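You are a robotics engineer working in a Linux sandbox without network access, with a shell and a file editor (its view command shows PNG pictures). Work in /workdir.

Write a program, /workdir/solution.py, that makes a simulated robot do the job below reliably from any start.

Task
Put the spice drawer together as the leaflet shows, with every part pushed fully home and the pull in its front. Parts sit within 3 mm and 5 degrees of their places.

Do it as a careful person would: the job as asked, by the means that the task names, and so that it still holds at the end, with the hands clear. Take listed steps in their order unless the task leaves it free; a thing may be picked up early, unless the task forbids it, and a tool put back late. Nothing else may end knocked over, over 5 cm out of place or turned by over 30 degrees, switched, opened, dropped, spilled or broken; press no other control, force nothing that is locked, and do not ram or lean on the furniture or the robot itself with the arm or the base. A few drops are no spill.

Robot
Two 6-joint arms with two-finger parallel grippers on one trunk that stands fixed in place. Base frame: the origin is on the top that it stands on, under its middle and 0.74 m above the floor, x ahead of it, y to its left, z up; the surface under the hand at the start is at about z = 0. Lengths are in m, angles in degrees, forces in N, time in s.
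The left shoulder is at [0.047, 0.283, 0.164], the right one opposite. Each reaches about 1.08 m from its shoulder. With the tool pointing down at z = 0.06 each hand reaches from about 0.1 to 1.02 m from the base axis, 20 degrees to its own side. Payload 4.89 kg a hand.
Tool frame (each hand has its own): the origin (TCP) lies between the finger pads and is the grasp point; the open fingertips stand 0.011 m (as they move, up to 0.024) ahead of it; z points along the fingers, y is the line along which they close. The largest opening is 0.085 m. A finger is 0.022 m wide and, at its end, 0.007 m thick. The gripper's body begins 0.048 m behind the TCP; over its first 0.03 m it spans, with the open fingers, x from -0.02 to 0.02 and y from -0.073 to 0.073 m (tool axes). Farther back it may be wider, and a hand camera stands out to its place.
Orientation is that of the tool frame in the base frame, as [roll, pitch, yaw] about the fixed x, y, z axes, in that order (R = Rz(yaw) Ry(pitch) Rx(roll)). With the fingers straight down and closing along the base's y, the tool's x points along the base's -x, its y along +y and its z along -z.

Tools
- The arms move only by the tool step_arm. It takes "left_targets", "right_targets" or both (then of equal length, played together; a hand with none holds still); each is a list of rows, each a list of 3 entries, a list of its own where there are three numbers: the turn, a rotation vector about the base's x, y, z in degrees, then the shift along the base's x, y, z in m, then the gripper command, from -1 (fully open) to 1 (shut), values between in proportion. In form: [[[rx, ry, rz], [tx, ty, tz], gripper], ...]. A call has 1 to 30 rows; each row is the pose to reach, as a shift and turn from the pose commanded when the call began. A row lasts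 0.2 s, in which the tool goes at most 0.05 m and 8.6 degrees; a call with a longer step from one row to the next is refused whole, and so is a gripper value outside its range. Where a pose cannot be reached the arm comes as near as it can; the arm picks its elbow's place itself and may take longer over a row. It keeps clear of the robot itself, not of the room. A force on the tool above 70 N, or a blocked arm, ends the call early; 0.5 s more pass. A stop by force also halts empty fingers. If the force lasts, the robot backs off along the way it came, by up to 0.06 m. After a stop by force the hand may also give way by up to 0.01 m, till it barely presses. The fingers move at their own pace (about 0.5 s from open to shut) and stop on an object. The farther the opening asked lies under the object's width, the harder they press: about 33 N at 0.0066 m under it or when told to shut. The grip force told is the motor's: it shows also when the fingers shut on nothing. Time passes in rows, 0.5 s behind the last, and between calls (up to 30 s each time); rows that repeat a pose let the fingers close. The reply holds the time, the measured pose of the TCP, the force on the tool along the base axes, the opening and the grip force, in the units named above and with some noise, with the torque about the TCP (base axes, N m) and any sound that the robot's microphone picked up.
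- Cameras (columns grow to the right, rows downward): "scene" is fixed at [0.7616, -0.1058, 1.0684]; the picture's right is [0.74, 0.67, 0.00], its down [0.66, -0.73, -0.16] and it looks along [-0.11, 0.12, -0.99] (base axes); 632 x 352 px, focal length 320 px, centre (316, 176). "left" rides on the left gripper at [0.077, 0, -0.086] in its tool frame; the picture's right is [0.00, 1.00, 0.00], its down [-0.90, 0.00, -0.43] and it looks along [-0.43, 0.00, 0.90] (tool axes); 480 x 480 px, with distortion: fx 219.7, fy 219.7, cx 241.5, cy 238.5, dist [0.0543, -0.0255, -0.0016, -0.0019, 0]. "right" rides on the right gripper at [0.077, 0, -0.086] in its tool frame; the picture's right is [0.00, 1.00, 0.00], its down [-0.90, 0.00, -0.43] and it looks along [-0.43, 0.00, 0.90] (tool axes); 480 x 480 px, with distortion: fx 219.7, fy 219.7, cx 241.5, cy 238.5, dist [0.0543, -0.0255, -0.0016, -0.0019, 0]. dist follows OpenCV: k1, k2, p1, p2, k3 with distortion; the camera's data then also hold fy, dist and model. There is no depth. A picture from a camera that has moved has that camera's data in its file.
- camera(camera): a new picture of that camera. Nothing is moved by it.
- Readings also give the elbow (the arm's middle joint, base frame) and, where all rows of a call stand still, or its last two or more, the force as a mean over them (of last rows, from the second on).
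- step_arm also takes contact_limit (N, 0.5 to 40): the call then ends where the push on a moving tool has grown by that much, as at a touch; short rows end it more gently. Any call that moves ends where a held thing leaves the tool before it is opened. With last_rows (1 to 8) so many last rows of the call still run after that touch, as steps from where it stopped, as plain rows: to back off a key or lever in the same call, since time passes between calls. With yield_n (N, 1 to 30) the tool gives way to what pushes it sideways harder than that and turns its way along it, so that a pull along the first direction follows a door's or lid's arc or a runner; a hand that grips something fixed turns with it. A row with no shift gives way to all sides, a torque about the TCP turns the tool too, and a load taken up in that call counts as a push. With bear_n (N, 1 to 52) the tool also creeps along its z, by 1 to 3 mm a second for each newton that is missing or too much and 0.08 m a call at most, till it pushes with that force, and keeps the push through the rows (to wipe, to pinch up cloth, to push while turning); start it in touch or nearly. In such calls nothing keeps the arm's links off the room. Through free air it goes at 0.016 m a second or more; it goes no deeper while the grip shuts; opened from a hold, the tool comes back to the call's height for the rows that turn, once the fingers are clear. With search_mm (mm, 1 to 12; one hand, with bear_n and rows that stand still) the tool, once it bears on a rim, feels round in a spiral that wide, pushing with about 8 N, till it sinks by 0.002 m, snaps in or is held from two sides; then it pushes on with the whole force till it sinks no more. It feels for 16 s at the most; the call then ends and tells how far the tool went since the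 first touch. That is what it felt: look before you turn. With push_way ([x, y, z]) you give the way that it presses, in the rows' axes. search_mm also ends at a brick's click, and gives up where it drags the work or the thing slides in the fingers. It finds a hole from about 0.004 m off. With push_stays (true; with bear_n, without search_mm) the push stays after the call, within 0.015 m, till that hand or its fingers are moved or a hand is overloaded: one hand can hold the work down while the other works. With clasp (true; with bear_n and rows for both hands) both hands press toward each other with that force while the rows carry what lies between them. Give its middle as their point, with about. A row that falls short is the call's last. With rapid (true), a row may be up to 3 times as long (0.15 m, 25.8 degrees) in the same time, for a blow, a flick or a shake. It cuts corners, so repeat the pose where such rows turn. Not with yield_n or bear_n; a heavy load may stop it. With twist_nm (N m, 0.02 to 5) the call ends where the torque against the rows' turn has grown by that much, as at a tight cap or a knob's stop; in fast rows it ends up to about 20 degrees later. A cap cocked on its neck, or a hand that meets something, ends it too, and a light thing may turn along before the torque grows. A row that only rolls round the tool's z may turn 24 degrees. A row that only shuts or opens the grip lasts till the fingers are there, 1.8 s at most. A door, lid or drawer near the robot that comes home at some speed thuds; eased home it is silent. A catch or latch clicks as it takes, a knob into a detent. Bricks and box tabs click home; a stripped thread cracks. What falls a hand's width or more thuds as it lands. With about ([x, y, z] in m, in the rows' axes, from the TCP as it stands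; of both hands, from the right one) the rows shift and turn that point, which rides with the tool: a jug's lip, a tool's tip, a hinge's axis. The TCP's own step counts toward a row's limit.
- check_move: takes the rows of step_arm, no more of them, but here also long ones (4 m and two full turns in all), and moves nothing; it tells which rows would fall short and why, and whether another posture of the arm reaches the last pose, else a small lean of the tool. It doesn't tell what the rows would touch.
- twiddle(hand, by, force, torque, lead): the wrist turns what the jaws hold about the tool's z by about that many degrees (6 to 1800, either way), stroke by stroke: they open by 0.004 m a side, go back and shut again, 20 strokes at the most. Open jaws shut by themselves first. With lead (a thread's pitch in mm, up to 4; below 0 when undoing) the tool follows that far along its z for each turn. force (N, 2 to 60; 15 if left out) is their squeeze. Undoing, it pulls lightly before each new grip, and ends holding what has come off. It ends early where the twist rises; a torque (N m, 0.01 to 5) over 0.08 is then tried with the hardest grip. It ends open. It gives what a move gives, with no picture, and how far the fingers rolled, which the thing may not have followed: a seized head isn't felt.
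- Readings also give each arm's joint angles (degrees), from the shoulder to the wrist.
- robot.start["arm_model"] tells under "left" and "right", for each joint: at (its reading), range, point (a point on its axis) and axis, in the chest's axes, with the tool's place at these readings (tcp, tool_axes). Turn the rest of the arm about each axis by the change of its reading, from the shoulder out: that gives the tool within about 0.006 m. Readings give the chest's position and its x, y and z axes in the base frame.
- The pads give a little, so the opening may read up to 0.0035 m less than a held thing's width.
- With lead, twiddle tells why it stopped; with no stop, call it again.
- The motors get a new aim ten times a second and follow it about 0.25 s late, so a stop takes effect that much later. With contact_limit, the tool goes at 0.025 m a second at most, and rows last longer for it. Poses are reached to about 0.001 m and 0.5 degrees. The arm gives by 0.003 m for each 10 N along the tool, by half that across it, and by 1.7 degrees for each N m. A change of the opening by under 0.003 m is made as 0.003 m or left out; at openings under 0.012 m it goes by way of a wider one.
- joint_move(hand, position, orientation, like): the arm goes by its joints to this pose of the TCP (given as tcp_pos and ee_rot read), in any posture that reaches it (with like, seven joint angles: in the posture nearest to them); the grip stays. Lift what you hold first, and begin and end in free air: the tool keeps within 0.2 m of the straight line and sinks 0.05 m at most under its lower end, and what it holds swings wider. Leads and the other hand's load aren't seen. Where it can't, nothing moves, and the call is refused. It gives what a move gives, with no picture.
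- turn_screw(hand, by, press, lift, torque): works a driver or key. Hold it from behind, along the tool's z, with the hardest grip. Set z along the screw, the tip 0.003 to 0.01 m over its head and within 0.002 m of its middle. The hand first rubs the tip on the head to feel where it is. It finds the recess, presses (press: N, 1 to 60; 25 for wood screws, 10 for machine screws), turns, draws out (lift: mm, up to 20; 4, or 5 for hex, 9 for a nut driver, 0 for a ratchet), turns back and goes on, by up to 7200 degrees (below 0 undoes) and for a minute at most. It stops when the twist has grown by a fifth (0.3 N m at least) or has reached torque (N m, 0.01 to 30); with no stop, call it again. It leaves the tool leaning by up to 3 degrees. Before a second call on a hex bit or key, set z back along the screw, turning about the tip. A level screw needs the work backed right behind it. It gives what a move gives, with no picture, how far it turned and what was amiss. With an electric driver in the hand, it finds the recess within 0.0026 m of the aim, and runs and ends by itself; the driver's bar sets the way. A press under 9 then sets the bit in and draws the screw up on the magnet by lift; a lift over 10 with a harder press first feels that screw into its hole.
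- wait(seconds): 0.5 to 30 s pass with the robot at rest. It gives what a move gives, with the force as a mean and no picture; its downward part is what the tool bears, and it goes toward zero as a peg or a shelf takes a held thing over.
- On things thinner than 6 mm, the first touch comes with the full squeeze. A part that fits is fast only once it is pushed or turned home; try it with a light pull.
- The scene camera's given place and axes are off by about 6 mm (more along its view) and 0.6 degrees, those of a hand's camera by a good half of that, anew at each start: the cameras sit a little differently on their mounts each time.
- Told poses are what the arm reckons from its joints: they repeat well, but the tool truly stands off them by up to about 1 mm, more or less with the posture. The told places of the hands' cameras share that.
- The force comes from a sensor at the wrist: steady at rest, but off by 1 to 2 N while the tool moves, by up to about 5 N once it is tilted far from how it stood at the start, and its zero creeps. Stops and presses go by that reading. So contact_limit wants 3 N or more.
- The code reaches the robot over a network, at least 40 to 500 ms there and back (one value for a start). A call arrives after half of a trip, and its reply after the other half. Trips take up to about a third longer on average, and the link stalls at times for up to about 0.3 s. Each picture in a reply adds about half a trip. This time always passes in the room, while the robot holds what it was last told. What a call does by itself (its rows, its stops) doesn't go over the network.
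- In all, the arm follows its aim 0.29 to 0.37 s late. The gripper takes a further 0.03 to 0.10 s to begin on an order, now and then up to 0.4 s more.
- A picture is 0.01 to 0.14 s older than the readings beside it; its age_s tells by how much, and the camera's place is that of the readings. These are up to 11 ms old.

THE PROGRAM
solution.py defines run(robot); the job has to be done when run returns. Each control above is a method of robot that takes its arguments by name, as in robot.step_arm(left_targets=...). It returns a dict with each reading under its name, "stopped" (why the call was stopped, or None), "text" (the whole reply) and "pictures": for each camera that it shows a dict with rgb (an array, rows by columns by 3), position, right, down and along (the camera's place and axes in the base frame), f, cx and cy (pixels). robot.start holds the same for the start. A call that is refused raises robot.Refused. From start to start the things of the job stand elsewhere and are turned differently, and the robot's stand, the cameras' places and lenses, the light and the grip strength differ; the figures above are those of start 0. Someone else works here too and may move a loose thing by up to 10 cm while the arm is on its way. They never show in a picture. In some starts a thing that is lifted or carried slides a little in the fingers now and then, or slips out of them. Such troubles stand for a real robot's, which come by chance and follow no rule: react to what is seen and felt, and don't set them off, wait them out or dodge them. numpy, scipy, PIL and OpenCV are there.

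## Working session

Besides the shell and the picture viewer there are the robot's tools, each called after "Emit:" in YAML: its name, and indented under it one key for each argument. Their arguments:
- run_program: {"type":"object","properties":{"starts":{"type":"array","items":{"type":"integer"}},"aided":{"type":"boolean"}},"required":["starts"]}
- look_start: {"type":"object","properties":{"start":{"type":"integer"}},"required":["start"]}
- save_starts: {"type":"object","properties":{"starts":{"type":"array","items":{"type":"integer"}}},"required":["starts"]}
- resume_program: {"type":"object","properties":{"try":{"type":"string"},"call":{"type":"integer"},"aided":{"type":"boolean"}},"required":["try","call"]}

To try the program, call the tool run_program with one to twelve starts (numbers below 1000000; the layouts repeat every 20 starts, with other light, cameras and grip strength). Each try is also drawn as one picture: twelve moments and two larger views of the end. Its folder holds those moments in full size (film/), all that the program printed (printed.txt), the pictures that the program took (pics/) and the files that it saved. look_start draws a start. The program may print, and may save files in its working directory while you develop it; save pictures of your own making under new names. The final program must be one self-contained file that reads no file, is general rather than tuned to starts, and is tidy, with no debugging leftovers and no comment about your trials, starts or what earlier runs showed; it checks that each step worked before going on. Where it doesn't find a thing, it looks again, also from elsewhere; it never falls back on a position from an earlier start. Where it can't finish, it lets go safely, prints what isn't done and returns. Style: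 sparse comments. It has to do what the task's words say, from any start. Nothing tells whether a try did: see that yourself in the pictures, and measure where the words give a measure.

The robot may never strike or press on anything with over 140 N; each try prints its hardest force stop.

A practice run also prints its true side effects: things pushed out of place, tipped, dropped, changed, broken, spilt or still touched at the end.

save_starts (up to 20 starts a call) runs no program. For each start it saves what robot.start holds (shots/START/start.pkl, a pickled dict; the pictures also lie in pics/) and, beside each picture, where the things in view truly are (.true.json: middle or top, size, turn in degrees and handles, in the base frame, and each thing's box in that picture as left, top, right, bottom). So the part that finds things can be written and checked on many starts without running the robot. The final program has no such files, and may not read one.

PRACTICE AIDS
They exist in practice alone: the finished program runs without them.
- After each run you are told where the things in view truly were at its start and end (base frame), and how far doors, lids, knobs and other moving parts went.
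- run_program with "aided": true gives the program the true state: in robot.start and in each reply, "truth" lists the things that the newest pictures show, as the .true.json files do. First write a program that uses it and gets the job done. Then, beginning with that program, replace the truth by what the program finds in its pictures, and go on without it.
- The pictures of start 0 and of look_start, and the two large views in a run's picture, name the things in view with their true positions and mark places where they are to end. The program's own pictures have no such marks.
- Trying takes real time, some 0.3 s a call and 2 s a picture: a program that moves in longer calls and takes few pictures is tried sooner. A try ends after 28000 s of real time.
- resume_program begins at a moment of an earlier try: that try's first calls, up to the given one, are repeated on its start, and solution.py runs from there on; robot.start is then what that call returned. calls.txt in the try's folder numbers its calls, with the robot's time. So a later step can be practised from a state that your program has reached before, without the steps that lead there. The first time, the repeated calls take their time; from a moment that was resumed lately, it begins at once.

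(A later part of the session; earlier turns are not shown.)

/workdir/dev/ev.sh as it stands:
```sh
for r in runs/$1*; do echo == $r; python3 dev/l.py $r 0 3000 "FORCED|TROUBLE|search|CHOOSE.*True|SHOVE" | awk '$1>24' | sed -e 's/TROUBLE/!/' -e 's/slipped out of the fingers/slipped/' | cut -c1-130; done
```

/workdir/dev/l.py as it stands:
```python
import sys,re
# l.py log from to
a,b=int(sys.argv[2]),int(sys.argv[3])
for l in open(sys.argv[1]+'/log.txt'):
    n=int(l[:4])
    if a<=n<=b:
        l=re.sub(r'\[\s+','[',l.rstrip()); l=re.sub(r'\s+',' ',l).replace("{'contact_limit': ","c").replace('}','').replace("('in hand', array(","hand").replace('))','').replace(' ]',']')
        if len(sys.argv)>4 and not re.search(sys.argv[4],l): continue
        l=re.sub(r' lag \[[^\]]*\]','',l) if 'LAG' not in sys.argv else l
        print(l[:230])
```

Emit:
run_program:
  starts: [112,106]
  aided: true

```text
start 112: the program ran to its end; ended at 1752 s after 576 calls; force stops 2, the hardest at 70 N; side effects: none; picture: runs/042_start112/film.png
truly, at the start (base frame, m): left drawer side middle [0.471, -0.115, 0.035], turned 90.0 degrees; right drawer side middle [0.471, 0.205, 0.035], turned 90.0 degrees; cedar bottom slat middle [0.405, -0.255, 0.021], turned 93.0 degrees; cedar bottom slat middle [0.49, -0.255, 0.021], turned 88.0 degrees; cedar bottom slat middle [0.575, -0.255, 0.021], turned 92.0 degrees; ash drawer back middle [0.39, 0.335, 0.035], turned 90.0 degrees; long cherry divider middle [0.45, 0.345, 0.027], turned 90.0 degrees; short cherry divider middle [0.51, 0.335, 0.027], turned 90.0 degrees; turned beech pull middle [0.599, 0.301, 0.022], turned 90.0 degrees; walnut drawer front middle [0.564, 0.045, 0.038], turned 90.0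 degrees; spice drawer kit board middle [0.5, 0.045, 0.011], turned 90.0 degrees; spice drawer leaflet middle [0.182, 0.109, 0.133], turned 96.0 degrees
truly, at the end (base frame, m): left drawer side middle [0.419, -0.013, 0.035], turned 90.0 degrees; right drawer side middle [0.434, 0.129, 0.035], turned 93.0 degrees; cedar bottom slat middle [0.486, 0.074, 0.015], turned 92.0 degrees; cedar bottom slat middle [0.326, 0.046, 0.014], turned 88.0 degrees; cedar bottom slat middle [0.611, -0.268, 0.019], turned 90.0 degrees; ash drawer back middle [0.39, 0.335, 0.035], turned 90.0 degrees; long cherry divider middle [0.45, 0.345, 0.027], turned 90.0 degrees; short cherry divider middle [0.51, 0.335, 0.027], turned 90.0 degrees; turned beech pull middle [0.599, 0.301, 0.022], turned 94.0 degrees
  30    94 TROUBLE the right side slipped out of the fingers
  89   257 TROUBLE the left side slipped out of the fingers
 141   408 TROUBLE the first slat slipped out of the fingers
 167   488 TROUBLE the first slat is no longer where it was
 195   573 TROUBLE the first slat lay so that it could not be taken
 225   656 TROUBLE the first slat is no longer where it was
 253   767 TROUBLE the first slat lay so that it could not be taken
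 285   858 TROUBLE the first slat lay so that it could not be taken
 355  1048 TROUBLE the second slat slipped out of the fingers
 381  1127 TROUBLE the second slat is no longer where it was
 437  1287 TROUBLE the second slat does not go into the grooves
 478  1413 TROUBLE the drawer is not as it was
 479  1418 TROUBLE the second slat slipped out of the fingers
 512  1527 TROUBLE the second slat is no longer where it was
 540  1631 TROUBLE the second slat lay so that it could not be taken
 572  1745 TROUBLE the second slat lay so that it could not be taken

start 106: the program ran to its end; ended at 553 s after 196 calls; force stops 0; side effects: drawer left is still touched; picture: runs/042_start106/film.png
truly, at the start (base frame, m): left drawer side middle [0.52, -0.137, 0.035], turned 135.0 degrees; right drawer side middle [0.294, 0.089, 0.035], turned 135.0 degrees; cedar bottom slat middle [0.573, -0.283, 0.021], turned 138.0 degrees; cedar bottom slat middle [0.633, -0.223, 0.021], turned 133.0 degrees; cedar bottom slat middle [0.693, -0.163, 0.021], turned 137.0 degrees; ash drawer back middle [0.145, 0.124, 0.035], turned 135.0 degrees; long cherry divider middle [0.18, 0.173, 0.027], turned 135.0 degrees; short cherry divider middle [0.23, 0.209, 0.027], turned 135.0 degrees; turned beech pull middle [0.317, 0.248, 0.022], turned 135.0 degrees; walnut drawer front middle [0.473, 0.042, 0.038], turned 135.0 degrees; spice drawer leaflet middle [0.207, -0.239, 0.133], turned 126.0 degrees; spice drawer kit board middle [0.428, -0.004, 0.011], turned 135.0 degrees
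truly, at the end (base frame, m): left drawer side middle [0.364, 0.145, 0.188], turned 165.0 degrees; right drawer side middle [0.37, 0.021, 0.035], turned 134.0 degrees; cedar bottom slat middle [0.573, -0.283, 0.021], turned 138.0 degrees; cedar bottom slat middle [0.633, -0.223, 0.021], turned 133.0 degrees; cedar bottom slat middle [0.693, -0.163, 0.021], turned 137.0 degrees; ash drawer back middle [0.145, 0.124, 0.035], turned 135.0 degrees; long cherry divider middle [0.18, 0.173, 0.027], turned 135.0 degrees; short cherry divider middle [0.23, 0.209, 0.027], turned 135.0 degrees; turned beech pull middle [0.317, 0.248, 0.022], turned 136.0 degrees; walnut drawer front middle [0.473, 0.042, 0.038], turned 135.0 degrees; spice drawer kit board middle [0.428, -0.004, 0.011], turned 135.0 degrees; spice drawer leaflet middle [0.207, -0.239, 0.133], turned 126.0 degrees
  31   109 TROUBLE the right side slipped out of the fingers
  90   278 TROUBLE the left side slipped out of the fingers
 116   376 TROUBLE the left side is no longer where it was
 156   504 TROUBLE the right arm can't reach where it should
 159   508 TROUBLE the right arm can't reach where it should
 162   512 TROUBLE the right arm can't reach where it should
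 165   515 TROUBLE the right arm can't reach where it should
 168   519 TROUBLE the right arm can't reach where it should
 171   523 TROUBLE the right arm can't reach where it should
 175   527 TROUBLE the right arm can't reach where it should
 178   531 TROUBLE the right arm can't reach where it should
 181   535 TROUBLE the right arm can't reach where it should
 184   538 TROUBLE the right arm can't reach where it should
 187   542 TROUBLE the right arm can't reach where it should
 190   546 TROUBLE the right arm can't reach where it should
 193   550 TROUBLE the right arm can't reach where it should
 196   553 TROUBLE the right arm can't reach where it should
```

```bash
cd /workdir; dev/ev.sh 042 | grep -v slipped; grep -h NEAR runs/042*/log.txt | awk '$5<-3' | cut -c1-120 | head
```

```text
== runs/042_start106
 30 105 FORCED DROP right side row 4 7 roll 1 [373.33 70.67 150. -68.4 166.5 -0.]
 49 153 search right side 0.85 [53.89 123.07 14.28 89.87 5.08 5.21] mid [348.32 41.03 14.04]
 49 153 CHOOSE right side left [-157. 15.77 26. 90. -0. -0.] 52.0 24 True strain 0
 89 274 FORCED DROP left side row 4 7 roll -1 [503. -58.33 150. -68.88 166.3 -0.]
 108 323 search left side 0.79 [58.58 -89.3 14.44 90.18 7.98 4.59] mid [504.04 -106.4 17.]
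 113 367 CHOOSE left side right [-107. 14.87 26. -0. 127.28 -127.28] 52.0 24 True strain 0
 116 376 ! the left side is no longer where it was
 134 422 search left side 0.77 [125.45 -74.82 14.96 90.35 6.05 6.15] mid [540.64 -48.76 14.24]
 139 467 CHOOSE left side right [-132. 15.88 26. -0. 127.28 -127.28] 52.0 24 True strain 0
 156 504 ! the right arm can't reach where it should
 159 508 ! the right arm can't reach where it should
 162 512 ! the right arm can't reach where it should
 165 515 ! the right arm can't reach where it should
 168 519 ! the right arm can't reach where it should
 171 523 ! the right arm can't reach where it should
 171 523 ! the right arm can't reach where it should
 175 527 ! the right arm can't reach where it should
 178 531 ! the right arm can't reach where it should
 181 535 ! the right arm can't reach where it should
 184 538 ! the right arm can't reach where it should
 187 542 ! the right arm can't reach where it should
 190 546 ! the right arm can't reach where it should
 193 550 ! the right arm can't reach where it should
 196 553 ! the right arm can't reach where it should
 196 553 ! the right arm can't reach where it should
== runs/042_start112
 29 90 FORCED DROP right side row 4 7 roll 1 [515. 136.33 150. 0. 180. -0.]
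 48 138 search right side 0.85 [54.24 125.99 13.71 89.91 4.91 4.86] mid [475.44 136.18 14.02]
 48 138 CHOOSE right side left [-107. 15.77 26. -0. 127.28 -127.28] 52.0 24 True strain 0
 88 254 FORCED DROP left side row 4 7 roll 0 [514. -47. 150. -0. 180. 0.]
 107 301 search left side 0.90 [56.63 -113.13 8.93 -0.11 0.03 1.69] mid [474.36 -70.51 35.09]
 140 405 FORCED DROP first slat row 4 11 roll 0 [393. -178.5 150. 124.51 129.49 -0.54]
 159 451 search first slat 0.81 [-102.56 -253.37 18.27 -8.09 -5.24 2.87] mid [397.72 -207.85 21.15]
 167 488 ! the first slat is no longer where it was
 185 533 search first slat 0.82 [-7.22 -304.36 8.91 0.03 0.07 178.] mid [493.29 -259.33 11.84]
 190 553 SHOVE first slat
 195 573 ! the first slat lay so that it could not be taken
 217 623 search first slat 0.81 [174.33 -130.35 60.76 -0.06 -0.02 -0.19] mid [674.98 -85.54 63.89]
 225 656 ! the first slat is no longer where it was
 243 700 search first slat 0.79 [-5.88 -328.39 8.93 0.03 0.09 178.4] mid [494.61 -283.37 11.84]
 248 745 SHOVE first slat
 253 767 ! the first slat lay so that it could not be taken
 275 817 search first slat 0.60 [-8.05 -327.35 8.95 -0.05 0.02 0.53] mid [492.43 -282.32 11.85]
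 280 839 SHOVE first slat
 285 858 ! the first slat lay so that it could not be taken
 307 908 search first slat 0.78 [-131.7 -240.72 16.56 7.56 -12.55 -179.07] mid [368.62 -195.18 19.45]
 354 1045 FORCED DROP second slat row 5 13 roll 0 [451.4 -174. 150. 128.06 125.84 -0.39]
 373 1092 search second slat 0.80 [169.41 -136.69 67.15 0.99 1.94 0.77] mid [670.16 -91.93 70.27]
 381 1127 ! the second slat is no longer where it was
 399 1172 search second slat 0.76 [-42.66 -254.98 16.57 -10.13 -0.19 -5.68] mid [457.9 -209.41 19.48]
 437 1287 ! the second slat does not go into the grooves
 460 1343 search second slat 0.83 [-131.53 -0.06 12.3 0.22 -4.69 1.78] mid [369.03 45.07 15.41]
 478 1413 ! the drawer is not as it was
 504 1472 search front 0.85 [25.09 0.96 8.77 -0.02 0.02 0.57] mid [525.89 45.94 38.]
 504 1472 search second slat 0.61 [-161.2 6.92 34.61 -2.87 -12.22 0.19] mid [338.97 52.22 37.65]
 512 1527 ! the second slat is no longer where it was
 530 1571 search second slat 0.73 [82.08 -304.59 8.88 -0.05 0.03 2.31] mid [582.58 -259.65 11.84]
 535 1612 SHOVE second slat
 540 1631 ! the second slat lay so that it could not be taken
 562 1680 search second slat 0.59 [-28.39 9.03 19.68 -8.47 14.06 -2.79] mid [473.15 54.47 22.73]
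 562 1680 search third slat 0.62 [-165.59 -15.77 29.47 3.7 -11.28 -5.06] mid [334.6 29.23 32.5]
 567 1724 SHOVE second slat
 572 1745 ! the second slat lay so that it could not be taken
 572 1745 ! the second slat lay so that it could not be taken
```

```bash
cd /workdir; python3 dev/l.py runs/042_start106 89 160 "TRUE|look|side |reach|^ ?1(4[0-9]|5[0-9]) " | cut -c1-300 | head -50
```

```text
 89 273 TRUE left drawer side [520. -137. 51.] yaw 135.0 tilt 0
 89 274 FORCED DROP left side row 4 7 roll -1 [503. -58.33 150. -68.88 166.3 -0.]
 90 274 TRUE left drawer side [503. -107. 17.] yaw 53.0 tilt 90
 90 278 TROUBLE the left side slipped out of the fingers
 90 278 INSTALL left side 1
 108 323 search left side 0.79 [58.58 -89.3 14.44 90.18 7.98 4.59] mid [504.04 -106.4 17.]
 113 367 look 31 front 0.95/550 | right side 0.91/771
 113 367 right side [-0.11 0.11 0.08 -0.14 0.05 -0.31]
 113 367 CHOOSE left side right [-107. 14.87 26. -0. 127.28 -127.28] 52.0 24 True strain 0
 115 373 TRUE left drawer side [540. -50. 14.] yaw -38.0 tilt 90
 116 376 look 32 left side 0.37/449
 116 376 left side [53.55 -85.19 14.39 90.18 8.01 4.7]
 116 376 TROUBLE the left side is no longer where it was
 116 376 INSTALL left side 2
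 134 422 search left side 0.77 [125.45 -74.82 14.96 90.35 6.05 6.15] mid [540.64 -48.76 14.24]
 139 467 look 41 front 0.94/551 | right side 0.90/769
 139 467 right side [-0.1 0.08 0.09 -0.12 0.06 -0.34]
 139 467 CHOOSE left side right [-132. 15.88 26. -0. 127.28 -127.28] 52.0 24 True strain 0
 140 472 l 15 at [329.7 240. 640.2] F [0.2 0.7 -0.4] M [-0.11 0.02 0.01] w 0.0
 141 476 r 11 at [511.6 -87.9 84.8] F [0.5 -0.3 0.4] M [0.06 0.08 0.] w 76.3
 142 476 look 42 left side 0.83/484
 142 476 left side [125.87 -75.52 14.99 90.29 6.07 6.2]
 143 477 r 1 at [510.9 -89. 75.3] F [0.2 -0.1 0.7] M [0.02 0.05 0.] w 76.3
 144 480 r 10 c6 at [510.7 -89. 30.6] F [0.4 -0.5 0.5] M [0.06 0.06 0.02] w 76.3
 145 482 r 1 at [510.8 -89. 30.8] F [0. -0.2 3.] M [-0.04 0.04 -0.02] w 51.9
 146 482 TRUE left drawer side [539. -50. 29.] yaw -11.0 tilt 90
 146 484 r 2 at [510.6 -89.1 45.8] F [0.4 0. -0.6] M [-0.02 0.1 -0.03] w 51.9 part [65.8 -17.88 20.75 90.39 6.33 6.3]
 148 484 TRUE left drawer side [364. 145. 189.] yaw 165.0 tilt 45
 148 489 r 11 at [340.4 101. 200.3] F [-1.2 -1.5 -2.6] M [0.02 -0.29 0.14] w 51.9 part [62.7 264.65 161.87 43.91 11.78 28.71]
 149 493 l 13 at [475. 157.1 292.] F [-2.3 3. 0.2] M [-0.26 -0.24 0.28] w 34.1
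 150 495 l 5 at [424. 171. 239.1] F [-2.2 3.1 0.] M [-0.25 -0.22 0.3] w 34.1
 152 495 look 43 left side 0.91/506
 152 495 left side hand[-0.11, 0.12, 0.2 , 0.43, 0.07, 0.17]
 153 500 l 13 c6 at [386. 182.1 200.1] F [-1.3 3.2 0.8] M [-0.3 -0.21 0.33] w 34.1
 154 501 l 1 at [386.1 182.1 200.2] F [-1. 2.7 1.3] M [-0.21 -0.13 0.29] w 9.9
 155 502 r 1 at [340.4 101. 200.] F [-1.5 -1.1 -2.4] M [-0.01 -0.35 0.12] w 72.4
 156 504 TROUBLE the right arm can't reach where it should
 156 504 r 7 at [291.9 114.1 250.9] F [-0.8 -1.1 -2.8] M [-0.01 -0.35 0.08] w 72.4 right hand out of reach, approached as far as the arm can: row 6 (row 6: the arm would meet the other arm; short by 0.014 m and 0.0 degrees)
 156 504 SAVED s156
 156 504 INSTALL left side 3
 157 506 r 1 at [292. 114.1 250.7] F [-1. -1.2 -2.3] M [0.03 -0.33 0.09] w 72.4
 159 508 TROUBLE the right arm can't reach where it should
 159 508 r 16 at [292. 114.1 250.7] F [-0.9 -1.1 -2.5] M [0.01 -0.34 0.08] w 72.4 right hand out of reach, approached as far as the arm can: row 2 (row 2: the arm would meet the other arm; short by 0.038 m and 6.0 degrees)
 159 508 SAVED s159
 159 508 INSTALL left side 4
```

```bash
cd /workdir; python3 dev/l.py runs/042_start112 140 312 "TRUE|look|first slat |SHOVE|bear|c4" | grep -v -E "^ ?[0-9]+ [0-9]+ look [0-9]+ front"| cut -c1-170 | head -50; ls runs/042_start112/v0[34]*.jpg | head -30 | tr '\n' ' '
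```

```text
 140 404 TRUE cedar bottom slat [404. -255. 37.] yaw 93.0 tilt 0
 140 405 FORCED DROP first slat row 4 11 roll 0 [393. -178.5 150. 124.51 129.49 -0.54]
 141 405 TRUE cedar bottom slat [397. -207. 20.] yaw 93.0 tilt 8
 141 408 TROUBLE the first slat slipped out of the fingers
 141 408 INSTALL first slat 1
 159 451 search first slat 0.81 [-102.56 -253.37 18.27 -8.09 -5.24 2.87] mid [397.72 -207.85 21.15]
 164 477 CHOOSE first slat left [0. 16. 18.8 127.28 127.28 -0.] 48 24 False strain 0
 166 484 TRUE cedar bottom slat [369. -195. 19.] yaw 90.0 tilt 7
 167 488 look 45 first slat 0.26/141
 167 488 first slat [-102.82 -252.7 18.19 -8.13 -5.16 3.7]
 167 488 TROUBLE the first slat is no longer where it was
 167 488 INSTALL first slat 2
 185 533 search first slat 0.82 [-7.22 -304.36 8.91 0.03 0.07 178.] mid [493.29 -259.33 11.84]
 190 553 SHOVE first slat
 194 570 l 6 c4 at [492.5 -259.2 47.6] F [0. 0.1 1.9] M [0. 0. 0.03] w 0.0 stopped in row 3 (left hand): the force on the tool changed by as much as was asked; the comman
 195 570 TRUE cedar bottom slat [492. -275. 24.] yaw 88.0 tilt 9
 195 573 l 13 {'bear_n': 5 at [492.6 -319.4 44.8] F [-0.4 -0.3 0.9] M [0.04 -0.05 0.02] w 0.0
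 195 573 TROUBLE the first slat lay so that it could not be taken
 195 573 INSTALL first slat 3
 217 623 search first slat 0.81 [174.33 -130.35 60.76 -0.06 -0.02 -0.19] mid [674.98 -85.54 63.89]
 222 645 CHOOSE first slat right [0. 0. 18.6 -127.28 127.28 0.] 48 24 False strain 0
 225 656 look 64 first slat 0.32/135
 225 656 first slat [188.45 -139.01 60.76 -0.05 -0.02 0.05]
 225 656 TROUBLE the first slat is no longer where it was
 225 656 INSTALL first slat 4
 243 700 search first slat 0.79 [-5.88 -328.39 8.93 0.03 0.09 178.4] mid [494.61 -283.37 11.84]
 248 745 SHOVE first slat
 252 764 l 6 c4 at [502. -267.4 47.7] F [-0.9 -0.5 1.5] M [0.11 -0.11 0.02] w 0.0 stopped in row 3 (left hand): the force on the tool changed by as much as was asked; the
 253 764 TRUE cedar bottom slat [489. -289. 23.] yaw 89.0 tilt 11
 253 767 l 13 {'bear_n': 5 at [490.7 -307.3 46.6] F [0.4 -0.6 2.3] M [0.11 -0.03 0.] w 0.0 stops so far: 1, the hardest at 70 N stopped in row 11 (left hand): the force o
 253 767 TROUBLE the first slat lay so that it could not be taken
 253 767 INSTALL first slat 5
 275 817 search first slat 0.60 [-8.05 -327.35 8.95 -0.05 0.02 0.53] mid [492.43 -282.32 11.85]
 280 839 SHOVE first slat
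 284 856 l 5 c4 at [484.8 -264.9 44.4] F [0.3 -0.7 1.3] M [0.12 0.02 0.02] w 0.0 stops so far: 1, the hardest at 70 N stopped in row 3 (left hand): the force on the tool 
 285 858 l 13 {'bear_n': 5 at [484.9 -274.1 46.] F [-0.1 -1.3 1.7] M [0.11 0. 0.02] w 0.0 stops so far: 2, the hardest at 70 N stopped in row 4 (left hand): the force on 
 285 858 TROUBLE the first slat lay so that it could not be taken
 285 858 INSTALL first slat 6
 307 908 search first slat 0.78 [-131.7 -240.72 16.56 7.56 -12.55 -179.07] mid [368.62 -195.18 19.45]
 312 943 CHOOSE first slat left [0. 0. 18.6 127.28 127.28 0.] 48 24 False strain 0
runs/042_start112/v031_left.jpg runs/042_start112/v031_right.jpg runs/042_start112/v032_right.jpg runs/042_start112/v033_left.jpg runs/042_start112/v033_right.jpg runs/042_start112/v034_left.jpg runs/042_start112/v034_right.jpg runs/042_start112/v035_left.jpg runs/042_start112/v044_left.jpg runs/042_start112/v044_right.jpg runs/042_start112/v045_left.jpg 
```

```bash
cd /workdir; wc -l src/*.py; ls dev runs | head -120
```

```text
  133 src/a_geom.py
   60 src/b_kit.py
  219 src/c1_vision.py
  165 src/c2_search.py
  221 src/d_arm.py
  230 src/e_scene.py
  203 src/f_handle.py
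  300 src/g_job.py
 1531 total
dev:
cams.pkl
dbg.py
dims.py
e1.py
e10.py
e11.py
e12.py
e2.py
e3.py
e4.py
e5.py
e6.py
e7.py
e8.py
e9.py
ev.sh
hooks.py
l.py
layouts.pkl
lib.py
mk.sh
mont.py
o1.py
off.py
ortho.py
raw.py
seats.pkl
sub.py
sum.py
survey_only.py
t_bench.py
t_board.py
t_cal.py
t_cal2.py
t_chock.py
t_choice.py
t_drag.py
t_flip.py
t_flip2.py
t_h2.py
t_h3.py
t_held.py
t_lay.py
t_leaf.py
t_leaf2.py
t_leaf3.py
t_leaf4.py
t_leaf5.py
t_lens.py
t_lens2.py
t_look.py
t_mouth.py
t_pads.py
t_pads2.py
t_pads3.py
t_pads4.py
t_pads5.py
t_park.py
t_post.py
t_recal.py
t_res.py
t_roll.py
t_s2.py
t_s3.py
t_score.py
t_sidey.py
t_slat.py
t_strain.py
t_strain2.py
t_survey.py
t_watch.py
t_watch2.py

runs:
002_start1
003_start0
004_start0
005_start2
006_start2
007_start2
008_start2
009_start0
010_start2
011_start2
012_start1
012_start12
012_start15
012_start3
012_start6
012_start9
013_start2
014_start24
014_start25
014_start26
014_start27
014_start28
014_start30
014_start32
014_start37
015_start2
016_start2
017_start2
018_start2
019_start4
020_start4
021_start1
021_start12
021_start6
022_start4
023_start4
024_start4
025_start4
026_start4
027_start4
028_start4
029_start4
030_start4
031_start40
031_start41
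```

```bash
cd /workdir; cat src/a_geom.py src/b_kit.py src/d_arm.py
```

```text
"""Assembles the spice drawer kit with two arms. Lengths are in mm, angles in degrees, forces in N."""
from functools import cache, cached_property
from itertools import product

import cv2
import numpy as np
from scipy.spatial import ConvexHull, cKDTree
from scipy.spatial.distance import cdist
from scipy.spatial.transform import Rotation


# ---------------------------------------------------------------- poses

def pose(shift=(0, 0, 0), turn=(0, 0, 0)):
    """A pose from a shift and a rotation vector, or a stack of poses from arrays of them."""
    R = Rotation.from_rotvec(np.radians(turn)).as_matrix()
    T = np.tile(np.eye(4), R.shape[:-2] + (1, 1))
    T[..., :3, :3], T[..., :3, 3] = R, shift
    return T


def at(x=0.0, y=0.0, z=0.0, yaw=0.0):
    return pose((x, y, z), (0, 0, yaw))


def inv(T):
    out = np.eye(4)
    out[:3, :3] = T[:3, :3].T
    out[:3, 3] = -T[:3, :3].T @ T[:3, 3]
    return out


def apply(T, points):
    shift = T[:3, 3] if T.ndim == 2 else T[:, None, :3, 3]
    return np.asarray(points, float) @ np.swapaxes(T[..., :3, :3], -1, -2) + shift


def turn_of(T):
    return Rotation.from_matrix(T[:3, :3]).as_rotvec(degrees=True)


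def yaw_of(T):
    return np.degrees(np.arctan2(T[1, 0], T[0, 0]))


def wrap(angle):
    return (angle + 180) % 360 - 180


def norm(v):
    return np.linalg.norm(v, axis=-1)


# ---------------------------------------------------------------- shapes

def box(x, y, z):
    return np.array([(a, b, c) for a in x for b in y for c in z], float)


def upright(outline, z):
    return np.array([(a, b, c) for a, b in outline for c in z], float)


def lathe(profile, sides=24):
    angles = np.arange(sides) * 2 * np.pi / sides
    return np.array([(x, r * np.cos(a), r * np.sin(a)) for x, r in profile for a in angles])


def hull_planes(points):
    hull = ConvexHull(points)
    _, first, face = np.unique(np.round(hull.equations, 4) + 0.0, axis=0, return_index=True, return_inverse=True)
    return hull, hull.equations[first], face.ravel()


class Shape:
    """A union of convex solids, with points sampled along its outer edges."""

    def __init__(self, solids, spacing=2.0):
        self.solids = solids
        self.corners = np.vstack(solids)
        self.low, self.high = self.corners.min(0), self.corners.max(0)
        self.middle = (self.low + self.high) / 2
        hulls = [hull_planes(s) for s in solids]
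        self.planes = [h[1] for h in hulls]
        points, ways, faces = [], [], []
        for k, (hull, planes, face) in enumerate(hulls):
            for i, triangle in enumerate(hull.simplices):
                for corner, j in enumerate(hull.neighbors[i]):
                    if face[i] >= face[j]:
                        continue
                    a, b = solids[k][np.delete(triangle, corner)]
                    n = max(1, round(norm(b - a) / spacing))
                    t = (np.arange(n) + 0.5) / n
                    p = a + t[:, None] * (b - a)
                    free = np.ones(n, bool)
                    for m, other in enumerate(self.planes):
                        if m != k:
                            free &= (p @ other[:, :3].T + other[:, 3]).max(1) > 0.02
                    points += list(p[free])
                    ways += [(b - a) / norm(b - a)] * free.sum()
                    faces += [(planes[face[i], :3], planes[face[j], :3])] * free.sum()
        self.points, self.ways, self.faces = map(np.array, (points, ways, faces))
        self.sharp = (self.faces[:, 0] * self.faces[:, 1]).sum(1) < 0.5

    def holds(self, points, depth=0.0):
        return np.any([(points @ planes[:, :3].T + planes[:, 3]).max(1) < -depth for planes in self.planes], axis=0)

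    def resting(self, turn):
        """The pose, turned so, that rests on z = 0 with its middle over the origin."""
        T = pose(turn=turn)
        T[:3, 3] = -np.r_[apply(T, self.middle)[:2], apply(T, self.corners)[:, 2].min()]
        return T

    def outline(self, T):
        """Edge samples that bound the shape at this pose as seen from above, their directions, and their height."""
        up = self.faces @ T[2, :3] > 0.05
        i = np.nonzero((up[:, 0] != up[:, 1]) & ~self.hides(1e5 * T[2, :3], self.points))[0]
        points = apply(T, self.points[i])
        height = np.median(points[:, 2])
        level = np.abs(points[:, 2] - height) < 6
        return points[level], self.ways[i[level]] @ T[:3, :3].T, height

    def hides(self, eye, points, margin=0.0):
        """Which of the points are hidden from the eye; both are in the shape's frame."""
        hidden = np.zeros(len(points), bool)
        for planes in self.planes:
            start = points @ planes[:, :3].T + planes[:, 3] + 0.03 - margin
            rate = (eye - points) @ planes[:, :3].T
            t = -start / np.where(np.abs(rate) < 1e-9, 1e-9, rate)
            enter = np.where(rate < 0, t, 0).max(1)
            leave = np.where(rate > -1e-9, t, 1).min(1)
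            hidden |= (enter < leave) & (leave < 1)
        return hidden


# ---------------------------------------------------------------- the kit

# Parts stand on z = 0 of their own frames, a side with its dovetail at the origin.
# The drawer's frame is that of its front, with x pointing out of the drawer.
BOARD_TOP, RAIL_TOP = 9.0, 18.0
SIDE_Y, SIDE_END, BACK_DADO, CROSS_DADO = 57.25, -170.0, -155.0, -77.0
SLAT_WIDTH, SLAT_Z, FLOOR_Z, HOLE_Z = 48.3, 5.2, 11.0, 32.2


def front_solids():
    solids = [box((-0.7, 9), (-70, 70), (0, 58)), box((-5.1, -0.7), (-3.4, 3.4), (0, 58)),
              box((-9, -5.1), (-3.4, 3.4), (0, 10.5))]
    for s in (1, -1):
        inner = [(-9, s * (SIDE_Y - 3.4)), (-0.7, s * (SIDE_Y - 5.05))]
        outer = [(-9, s * (SIDE_Y + 3.4)), (-0.7, s * (SIDE_Y + 5.05))]
        solids += [upright(inner + [(-9, s * 3.4), (-0.7, s * 3.4)], (0, 58)),
                   upright(outer + [(-9, s * 70), (-0.7, s * 70)], (0, 58)), upright(inner + outer, (0, 5))]
    return solids


def side_solids(s):
    solids = [box((SIDE_END, -4.4), (0, 5), (0, 52)), upright([(-4.4, -3), (-4.4, 3), (4, 4.6), (4, -4.6)], (5.4, 52))]
    rear = [((SIDE_END, BACK_DADO - 5.4), -5), ((BACK_DADO - 5.4, BACK_DADO + 5.4), -1)]
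    upper = [((BACK_DADO + 5.4, CROSS_DADO - 3.4), -5), ((CROSS_DADO - 3.4, CROSS_DADO + 3.4), -2), ((CROSS_DADO + 3.4, -4.4), -5)]
    solids += [box(x, (y, 0), (11.6, 52)) for x, y in rear + upper]
    solids += [box(x, (y, 0), (0, 5)) for x, y in rear + [((BACK_DADO + 5.4, -4.4), -5)]]
    return [p * (1, s, 1) for p in solids]


def notched_solids(half_thick, half_length, height, middle_x, middle_z):
    x = (-half_thick, half_thick)
    return [box(x, (-half_length, -3.45), (0, height)), box(x, (3.45, half_length), (0, height)),
            box(middle_x, (-3.45, 3.45), middle_z)]


BOARD = Shape([box((-170, 170), (-430, 430), (0, BOARD_TOP))], spacing=5.0)
LEAFLET = Shape([np.array([(x, y, z) for x, z in ((96, 2), (-44, 264), (-45, 263)) for y in (-210, 210)], float)], spacing=8.0)
EASEL = np.array([(96 - 141 * z / 264, y, z) for y, z in product(np.linspace(-210, 210, 43), np.linspace(0, 264, 31))])
FRONT = Shape(front_solids())
SIDES = {s: Shape(side_solids(s)) for s in (1, -1)}
BACK = Shape(notched_solids(4.9, 55.7, 51.6, (-4.9, 1), (0, 51.6)))
LONG = Shape(notched_solids(2.9, 76, 35.7, (-2.9, 2.9), (0, 18)))
SHORT = Shape(notched_solids(2.9, 54.6, 35.7, (-2.9, 2.9), (18, 35.7)))
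SLAT = Shape([np.vstack([box((-24.1, 24.1), (-56.3, 56.3), (1, 4.9)), box((-22.7, 22.7), (-56.3, 56.3), (0.1, 5.8))])])
PULL = Shape([lathe([(-19, 4.2), (-18, 5), (-7, 5)]), lathe([(-7, 8.5), (-5, 8.5), (-1, 5.6)]), lathe([(-1, 5.6), (3, 6.6)]),
              lathe([(3, 6.6), (6.8, 13), (15.2, 13), (19, 9.3)])], spacing=1.0)


def chocks(spots, half_thick):
    return [box((x - 7, x + 7), (s * (half_thick + 0.7), s * (half_thick + 8.7)), (0, 4)) for x in spots for s in (1, -1)]


# What holds each part on the board as it is laid out.
STANDS = {shape: Shape(solids).points for shape, solids in [
    *((side, chocks((-139, -20), 5)) for side in SIDES.values()),
    *((shape, [p[:, [1, 0, 2]] for p in chocks((-y, y), shape.high[0])]) for shape, y in ((BACK, 42), (LONG, 55), (SHORT, 40))),
    (SLAT, [box((-43, 43), (y - 4, y + 4), (z - 4.5, z)) for y in (38, -38) for z in (0, -4.5)]),
    (PULL, [box((-17, -8), (y - 6, y + 6), (z - 7, z)) for y in (7, -7) for z in (1, -6)])]}


# ---------------------------------------------------------------- arms

DOWN = pose(turn=(0, 180, 0))
CLEAR_Z, LOW_Z = 150.0, 85.0


class Trouble(Exception):
    """A step did not work out."""


def hand(x=0.0, y=0.0, z=0.0, heading=0.0, lean=0.0):
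    """A tool pose with the fingers down, the camera behind it as seen along the heading."""
    return at(x, y, z, heading) @ pose(turn=(lean, 0, 0)) @ DOWN


def from_angles(position, angles):
    T = pose(position)
    T[:3, :3] = Rotation.from_euler("xyz", angles, degrees=True).as_matrix()
    return T


def angles_of(T):
    return Rotation.from_matrix(T[:3, :3]).as_euler("xyz", degrees=True)


def snap(T):
    """The arm takes its aims in whole millimetres and half degrees."""
    return from_angles(np.round(T[:3, 3]), np.round(2 * angles_of(T)) / 2)


def distance(A, B):
    return norm(A[:3, 3] - B[:3, 3]) + norm(turn_of(A @ inv(B)))


def between(A, B, pace, swing):
    shift, turn = B[:3, 3] - A[:3, 3], turn_of(B @ inv(A))
    n = max(1, int(np.ceil(max(norm(shift) / pace, norm(turn) / swing) - 1e-6)))
    shares = np.arange(1, n + 1)[:, None] / n
    return list(pose(A[:3, 3] + shares * shift, shares * turn) @ pose(turn=turn_of(A)))


class Arm:
    def __init__(self, rig, name):
        self.rig, self.name = rig, name
        self.side = 1 if name == "left" else -1
        self.command = -1.0
        self.aim = self.pose
        self.adrift = False
        self.held, self.held_width = None, 0.0
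        self.foot = 1000 * (np.array(rig.state["arm_model"][name]["point"][0]) + rig.state["chest position"])
        self.error = np.eye(4)
        self.mount = inv(self.pose) @ camera_pose(rig.state["pictures"][name])
        self.seat = Link(np.eye(4))

    def read(self, key):
        return self.rig.state[f"{self.name}_{key}"]

    @property
    def pose(self):
        return from_angles(1000 * np.array(self.read("tcp_pos")), self.read("ee_rot"))

    @property
    def width(self):
        return 1000 * self.read("gripper_width")

    @property
    def force(self):
        return np.array(self.read("contact_force"))

    @property
    def torque(self):
        return np.array(self.read("wrist_torque"))

    @property
    def other(self):
        return self.rig.arms[self.side > 0]

    def azimuth(self, wrist):
        way = wrist[:2] - self.foot[:2]
        return np.degrees(np.arctan2(way[1], way[0]) + self.side * np.arcsin(min(134 / norm(way), 1)))

    def posture(self, T):
        """At this tool pose: how far the arm is stretched, how far its last joint is turned, and its links as capsules."""
        wrist = apply(T, (0, 0, -242))
        ahead, across, up = at(yaw=self.azimuth(wrist))[:3, :3].T
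        out, back = self.side * across, np.cross(across, T[:3, 2])
        back /= norm(back)
        shoulder, knuckle = self.foot - 138 * out, wrist + 100 * back
        stretch = norm(knuckle - shoulder)
        lift = np.arctan2((knuckle - shoulder) @ ahead, knuckle[2] - shoulder[2])
        lift -= np.arccos(np.clip((425 ** 2 + stretch ** 2 - 392 ** 2) / (2 * 425 * stretch), -1, 1))
        elbow = shoulder + 425 * (np.sin(lift) * ahead + np.cos(lift) * up)
        links = [(shoulder + 100 * out, shoulder - 20 * out, 60), (shoulder, elbow, 50), (elbow + 131 * out, knuckle + 127 * out, 40),
                 (knuckle + 140 * out, knuckle, 40), (knuckle + 22 * back, wrist, 40), (wrist, apply(T, (0, 0, -70)), 40),
                 (*apply(T, [(0, 0, -110), (75, 0, -110)]), 30)]
        return stretch, np.degrees(np.arctan2(back @ T[:3, 1], back @ T[:3, 0])), links

    def twist(self, T):
        return self.posture(T)[1]

    def strain(self, T, obstacle, beside=None):
        """How much of a safe distance the arm lacks at T, to the obstacle's points and to the other arm at the pose beside it.

        It is very large where the arm can't get to T from above."""
        lacks = [0.0]
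        for stretch, twist, links in map(self.posture, (self.above(T), T)):
            if not 170 < stretch < 805 or abs(twist) > 168 or T[2, 2] > -0.55:
                return 500.0
            lacks += [radius + 9 - obstacle.query(np.linspace(a, b, 40))[0].min() for a, b, radius in links]
        if beside is not None:
            for (a, b, r), (c, d, s) in product(links[2:], self.other.posture(beside)[2][2:]):
                lacks.append(2 * (r + s + 30 - cdist(np.linspace(a, b, 20), np.linspace(c, d, 20)).min()))
        return max(lacks)

    def rows(self, poses):
        return {self.name + "_targets": [[turn_of(T @ inv(self.aim)).tolist(), ((T - self.aim)[:3, 3] / 1000).tolist(), self.command] for T in poses]}

    def play(self, poses, **options):
        """Runs the poses as rows; tells why they were stopped, if they were."""
        base = self.aim
        self.rig.state = self.rig.robot.step_arm(**self.rows(poses), **options)
        stopped, fell_short = self.rig.state["stopped"], "out of reach" in self.rig.state["text"]
        self.aim = poses[-1]
        if stopped or fell_short:
            path = [T for a, b in zip([base] + poses, poses) for T in between(a, b, 0.2, 0.2)]
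            self.aim = min(path, key=lambda T: distance(T, self.pose))
            self.other.aim = self.other.pose
            self.adrift = self.other.adrift = True
        if distance(self.aim, self.pose) > (2.2 if stopped or fell_short else 15) and (stopped or norm(self.force) < 10):
            self.aim = self.pose
        for arm in self.rig.arms:
            if arm.held and arm.width < 0.5 * arm.held_width:
                arm.held.known = False
                raise Trouble(f"the {arm.let_go().name} slipped out of the fingers")
        if fell_short:
            raise Trouble(f"the {self.name} arm can't reach where it should")
        return stopped

    def go(self, *targets, pace=40.0, rest=0, **options):
        stops = [self.aim] + [snap(T) for T in targets]
        poses = [T for a, b in zip(stops, stops[1:]) for T in between(a, b, pace, 8.0)] + stops[-1:] * rest
        for k in range(0, len(poses), 30):
            stopped = self.play(poses[k:k + 30], **options)
            if stopped:
                return stopped

    def shift(self, shift, **options):
        return self.go(pose(shift) @ self.aim, **options)

    def above(self, T):
        rise = max(CLEAR_Z - T[2, 3], 0)
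        drawn_back = T @ at(z=rise / min(T[2, 2], -0.5))
        return drawn_back if self.posture(drawn_back)[0] < 790 else at(z=rise) @ T

    def reset_aim(self):
        """After a stop the robot's aim is only roughly known; a move by the joints sets it anew."""
        T = snap(self.pose)
        self.rig.state = self.rig.robot.joint_move(hand=self.name, position=(T[:3, 3] / 1000).tolist(),
                                                   orientation=angles_of(T).tolist(), like=self.read("joint angles"))
        self.aim, self.adrift = T, False

    def route(self, T):
        """Backs off clear of the work, goes across, turning the way that the wrist allows, and comes in to T."""
        up, over = self.above(self.aim), self.above(T)
        middle, twists = (up + over)[:3, 3] / 2, (self.twist(up), self.twist(over))
        return [up] + [hand(*middle, np.mean(twists) + self.azimuth(middle))] * int(np.ptp(twists) > 110) + [over, T]

    def travel(self, T, opening=None, rest=3):
        stops = self.route(T)
        if self.adrift or opening is not None and self.aim[2, 3] < LOW_Z:
            self.go(stops[0])
        elif distance(self.aim, T) < 12:
            stops = [T]
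        if self.adrift:
            self.reset_aim()
        if opening is not None:
            self.command = 1 - 2 * opening / 85
        if T[2, 3] < LOW_Z:
            stopped = self.go(*stops[:-1]) or self.go(T, pace=10, rest=rest, contact_limit=15)
        else:
            stopped = self.go(*stops, rest=rest)
        if stopped or distance(self.pose, T) > 6:
            raise Trouble(f"the {self.name} hand did not get where it should")

    def set_opening(self, width):
        self.command = 1 - 2 * width / 85
        self.play([self.aim])

    def grip(self, part, width):
        self.set_opening(0)
        if abs(self.width - width) > 3.5:
            self.set_opening(min(self.width + 16, 85))
            raise Trouble(f"the fingers did not close on the {part.name}")
        self.held, self.held_width = part, width
        part.attach(self)

    def let_go(self):
        part, self.held = self.held, None
        part.attach(None)
        return part


class Rig:
    def __init__(self, robot):
        self.robot, self.state = robot, robot.start
        self.arms = [Arm(self, "left"), Arm(self, "right")]

    def views(self, *cameras, pictures=None):
        """Views from the given hands' cameras; None stands for the scene camera."""
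        tools = {arm: Link(arm.pose, arm.pose) for arm in self.arms}
        hands = {arm: hand_shape(round(arm.width)) for arm in self.arms}
        views = []
        for arm in cameras:
            name = arm.name if arm else "scene"
            picture = (pictures or self.robot.camera(camera=name)["pictures"])[name]
            if arm:
                tools[arm].T = tools[arm].anchor = camera_pose(picture) @ inv(arm.mount)
            views.append(View(picture, arm, tools, hands))
        return views
```

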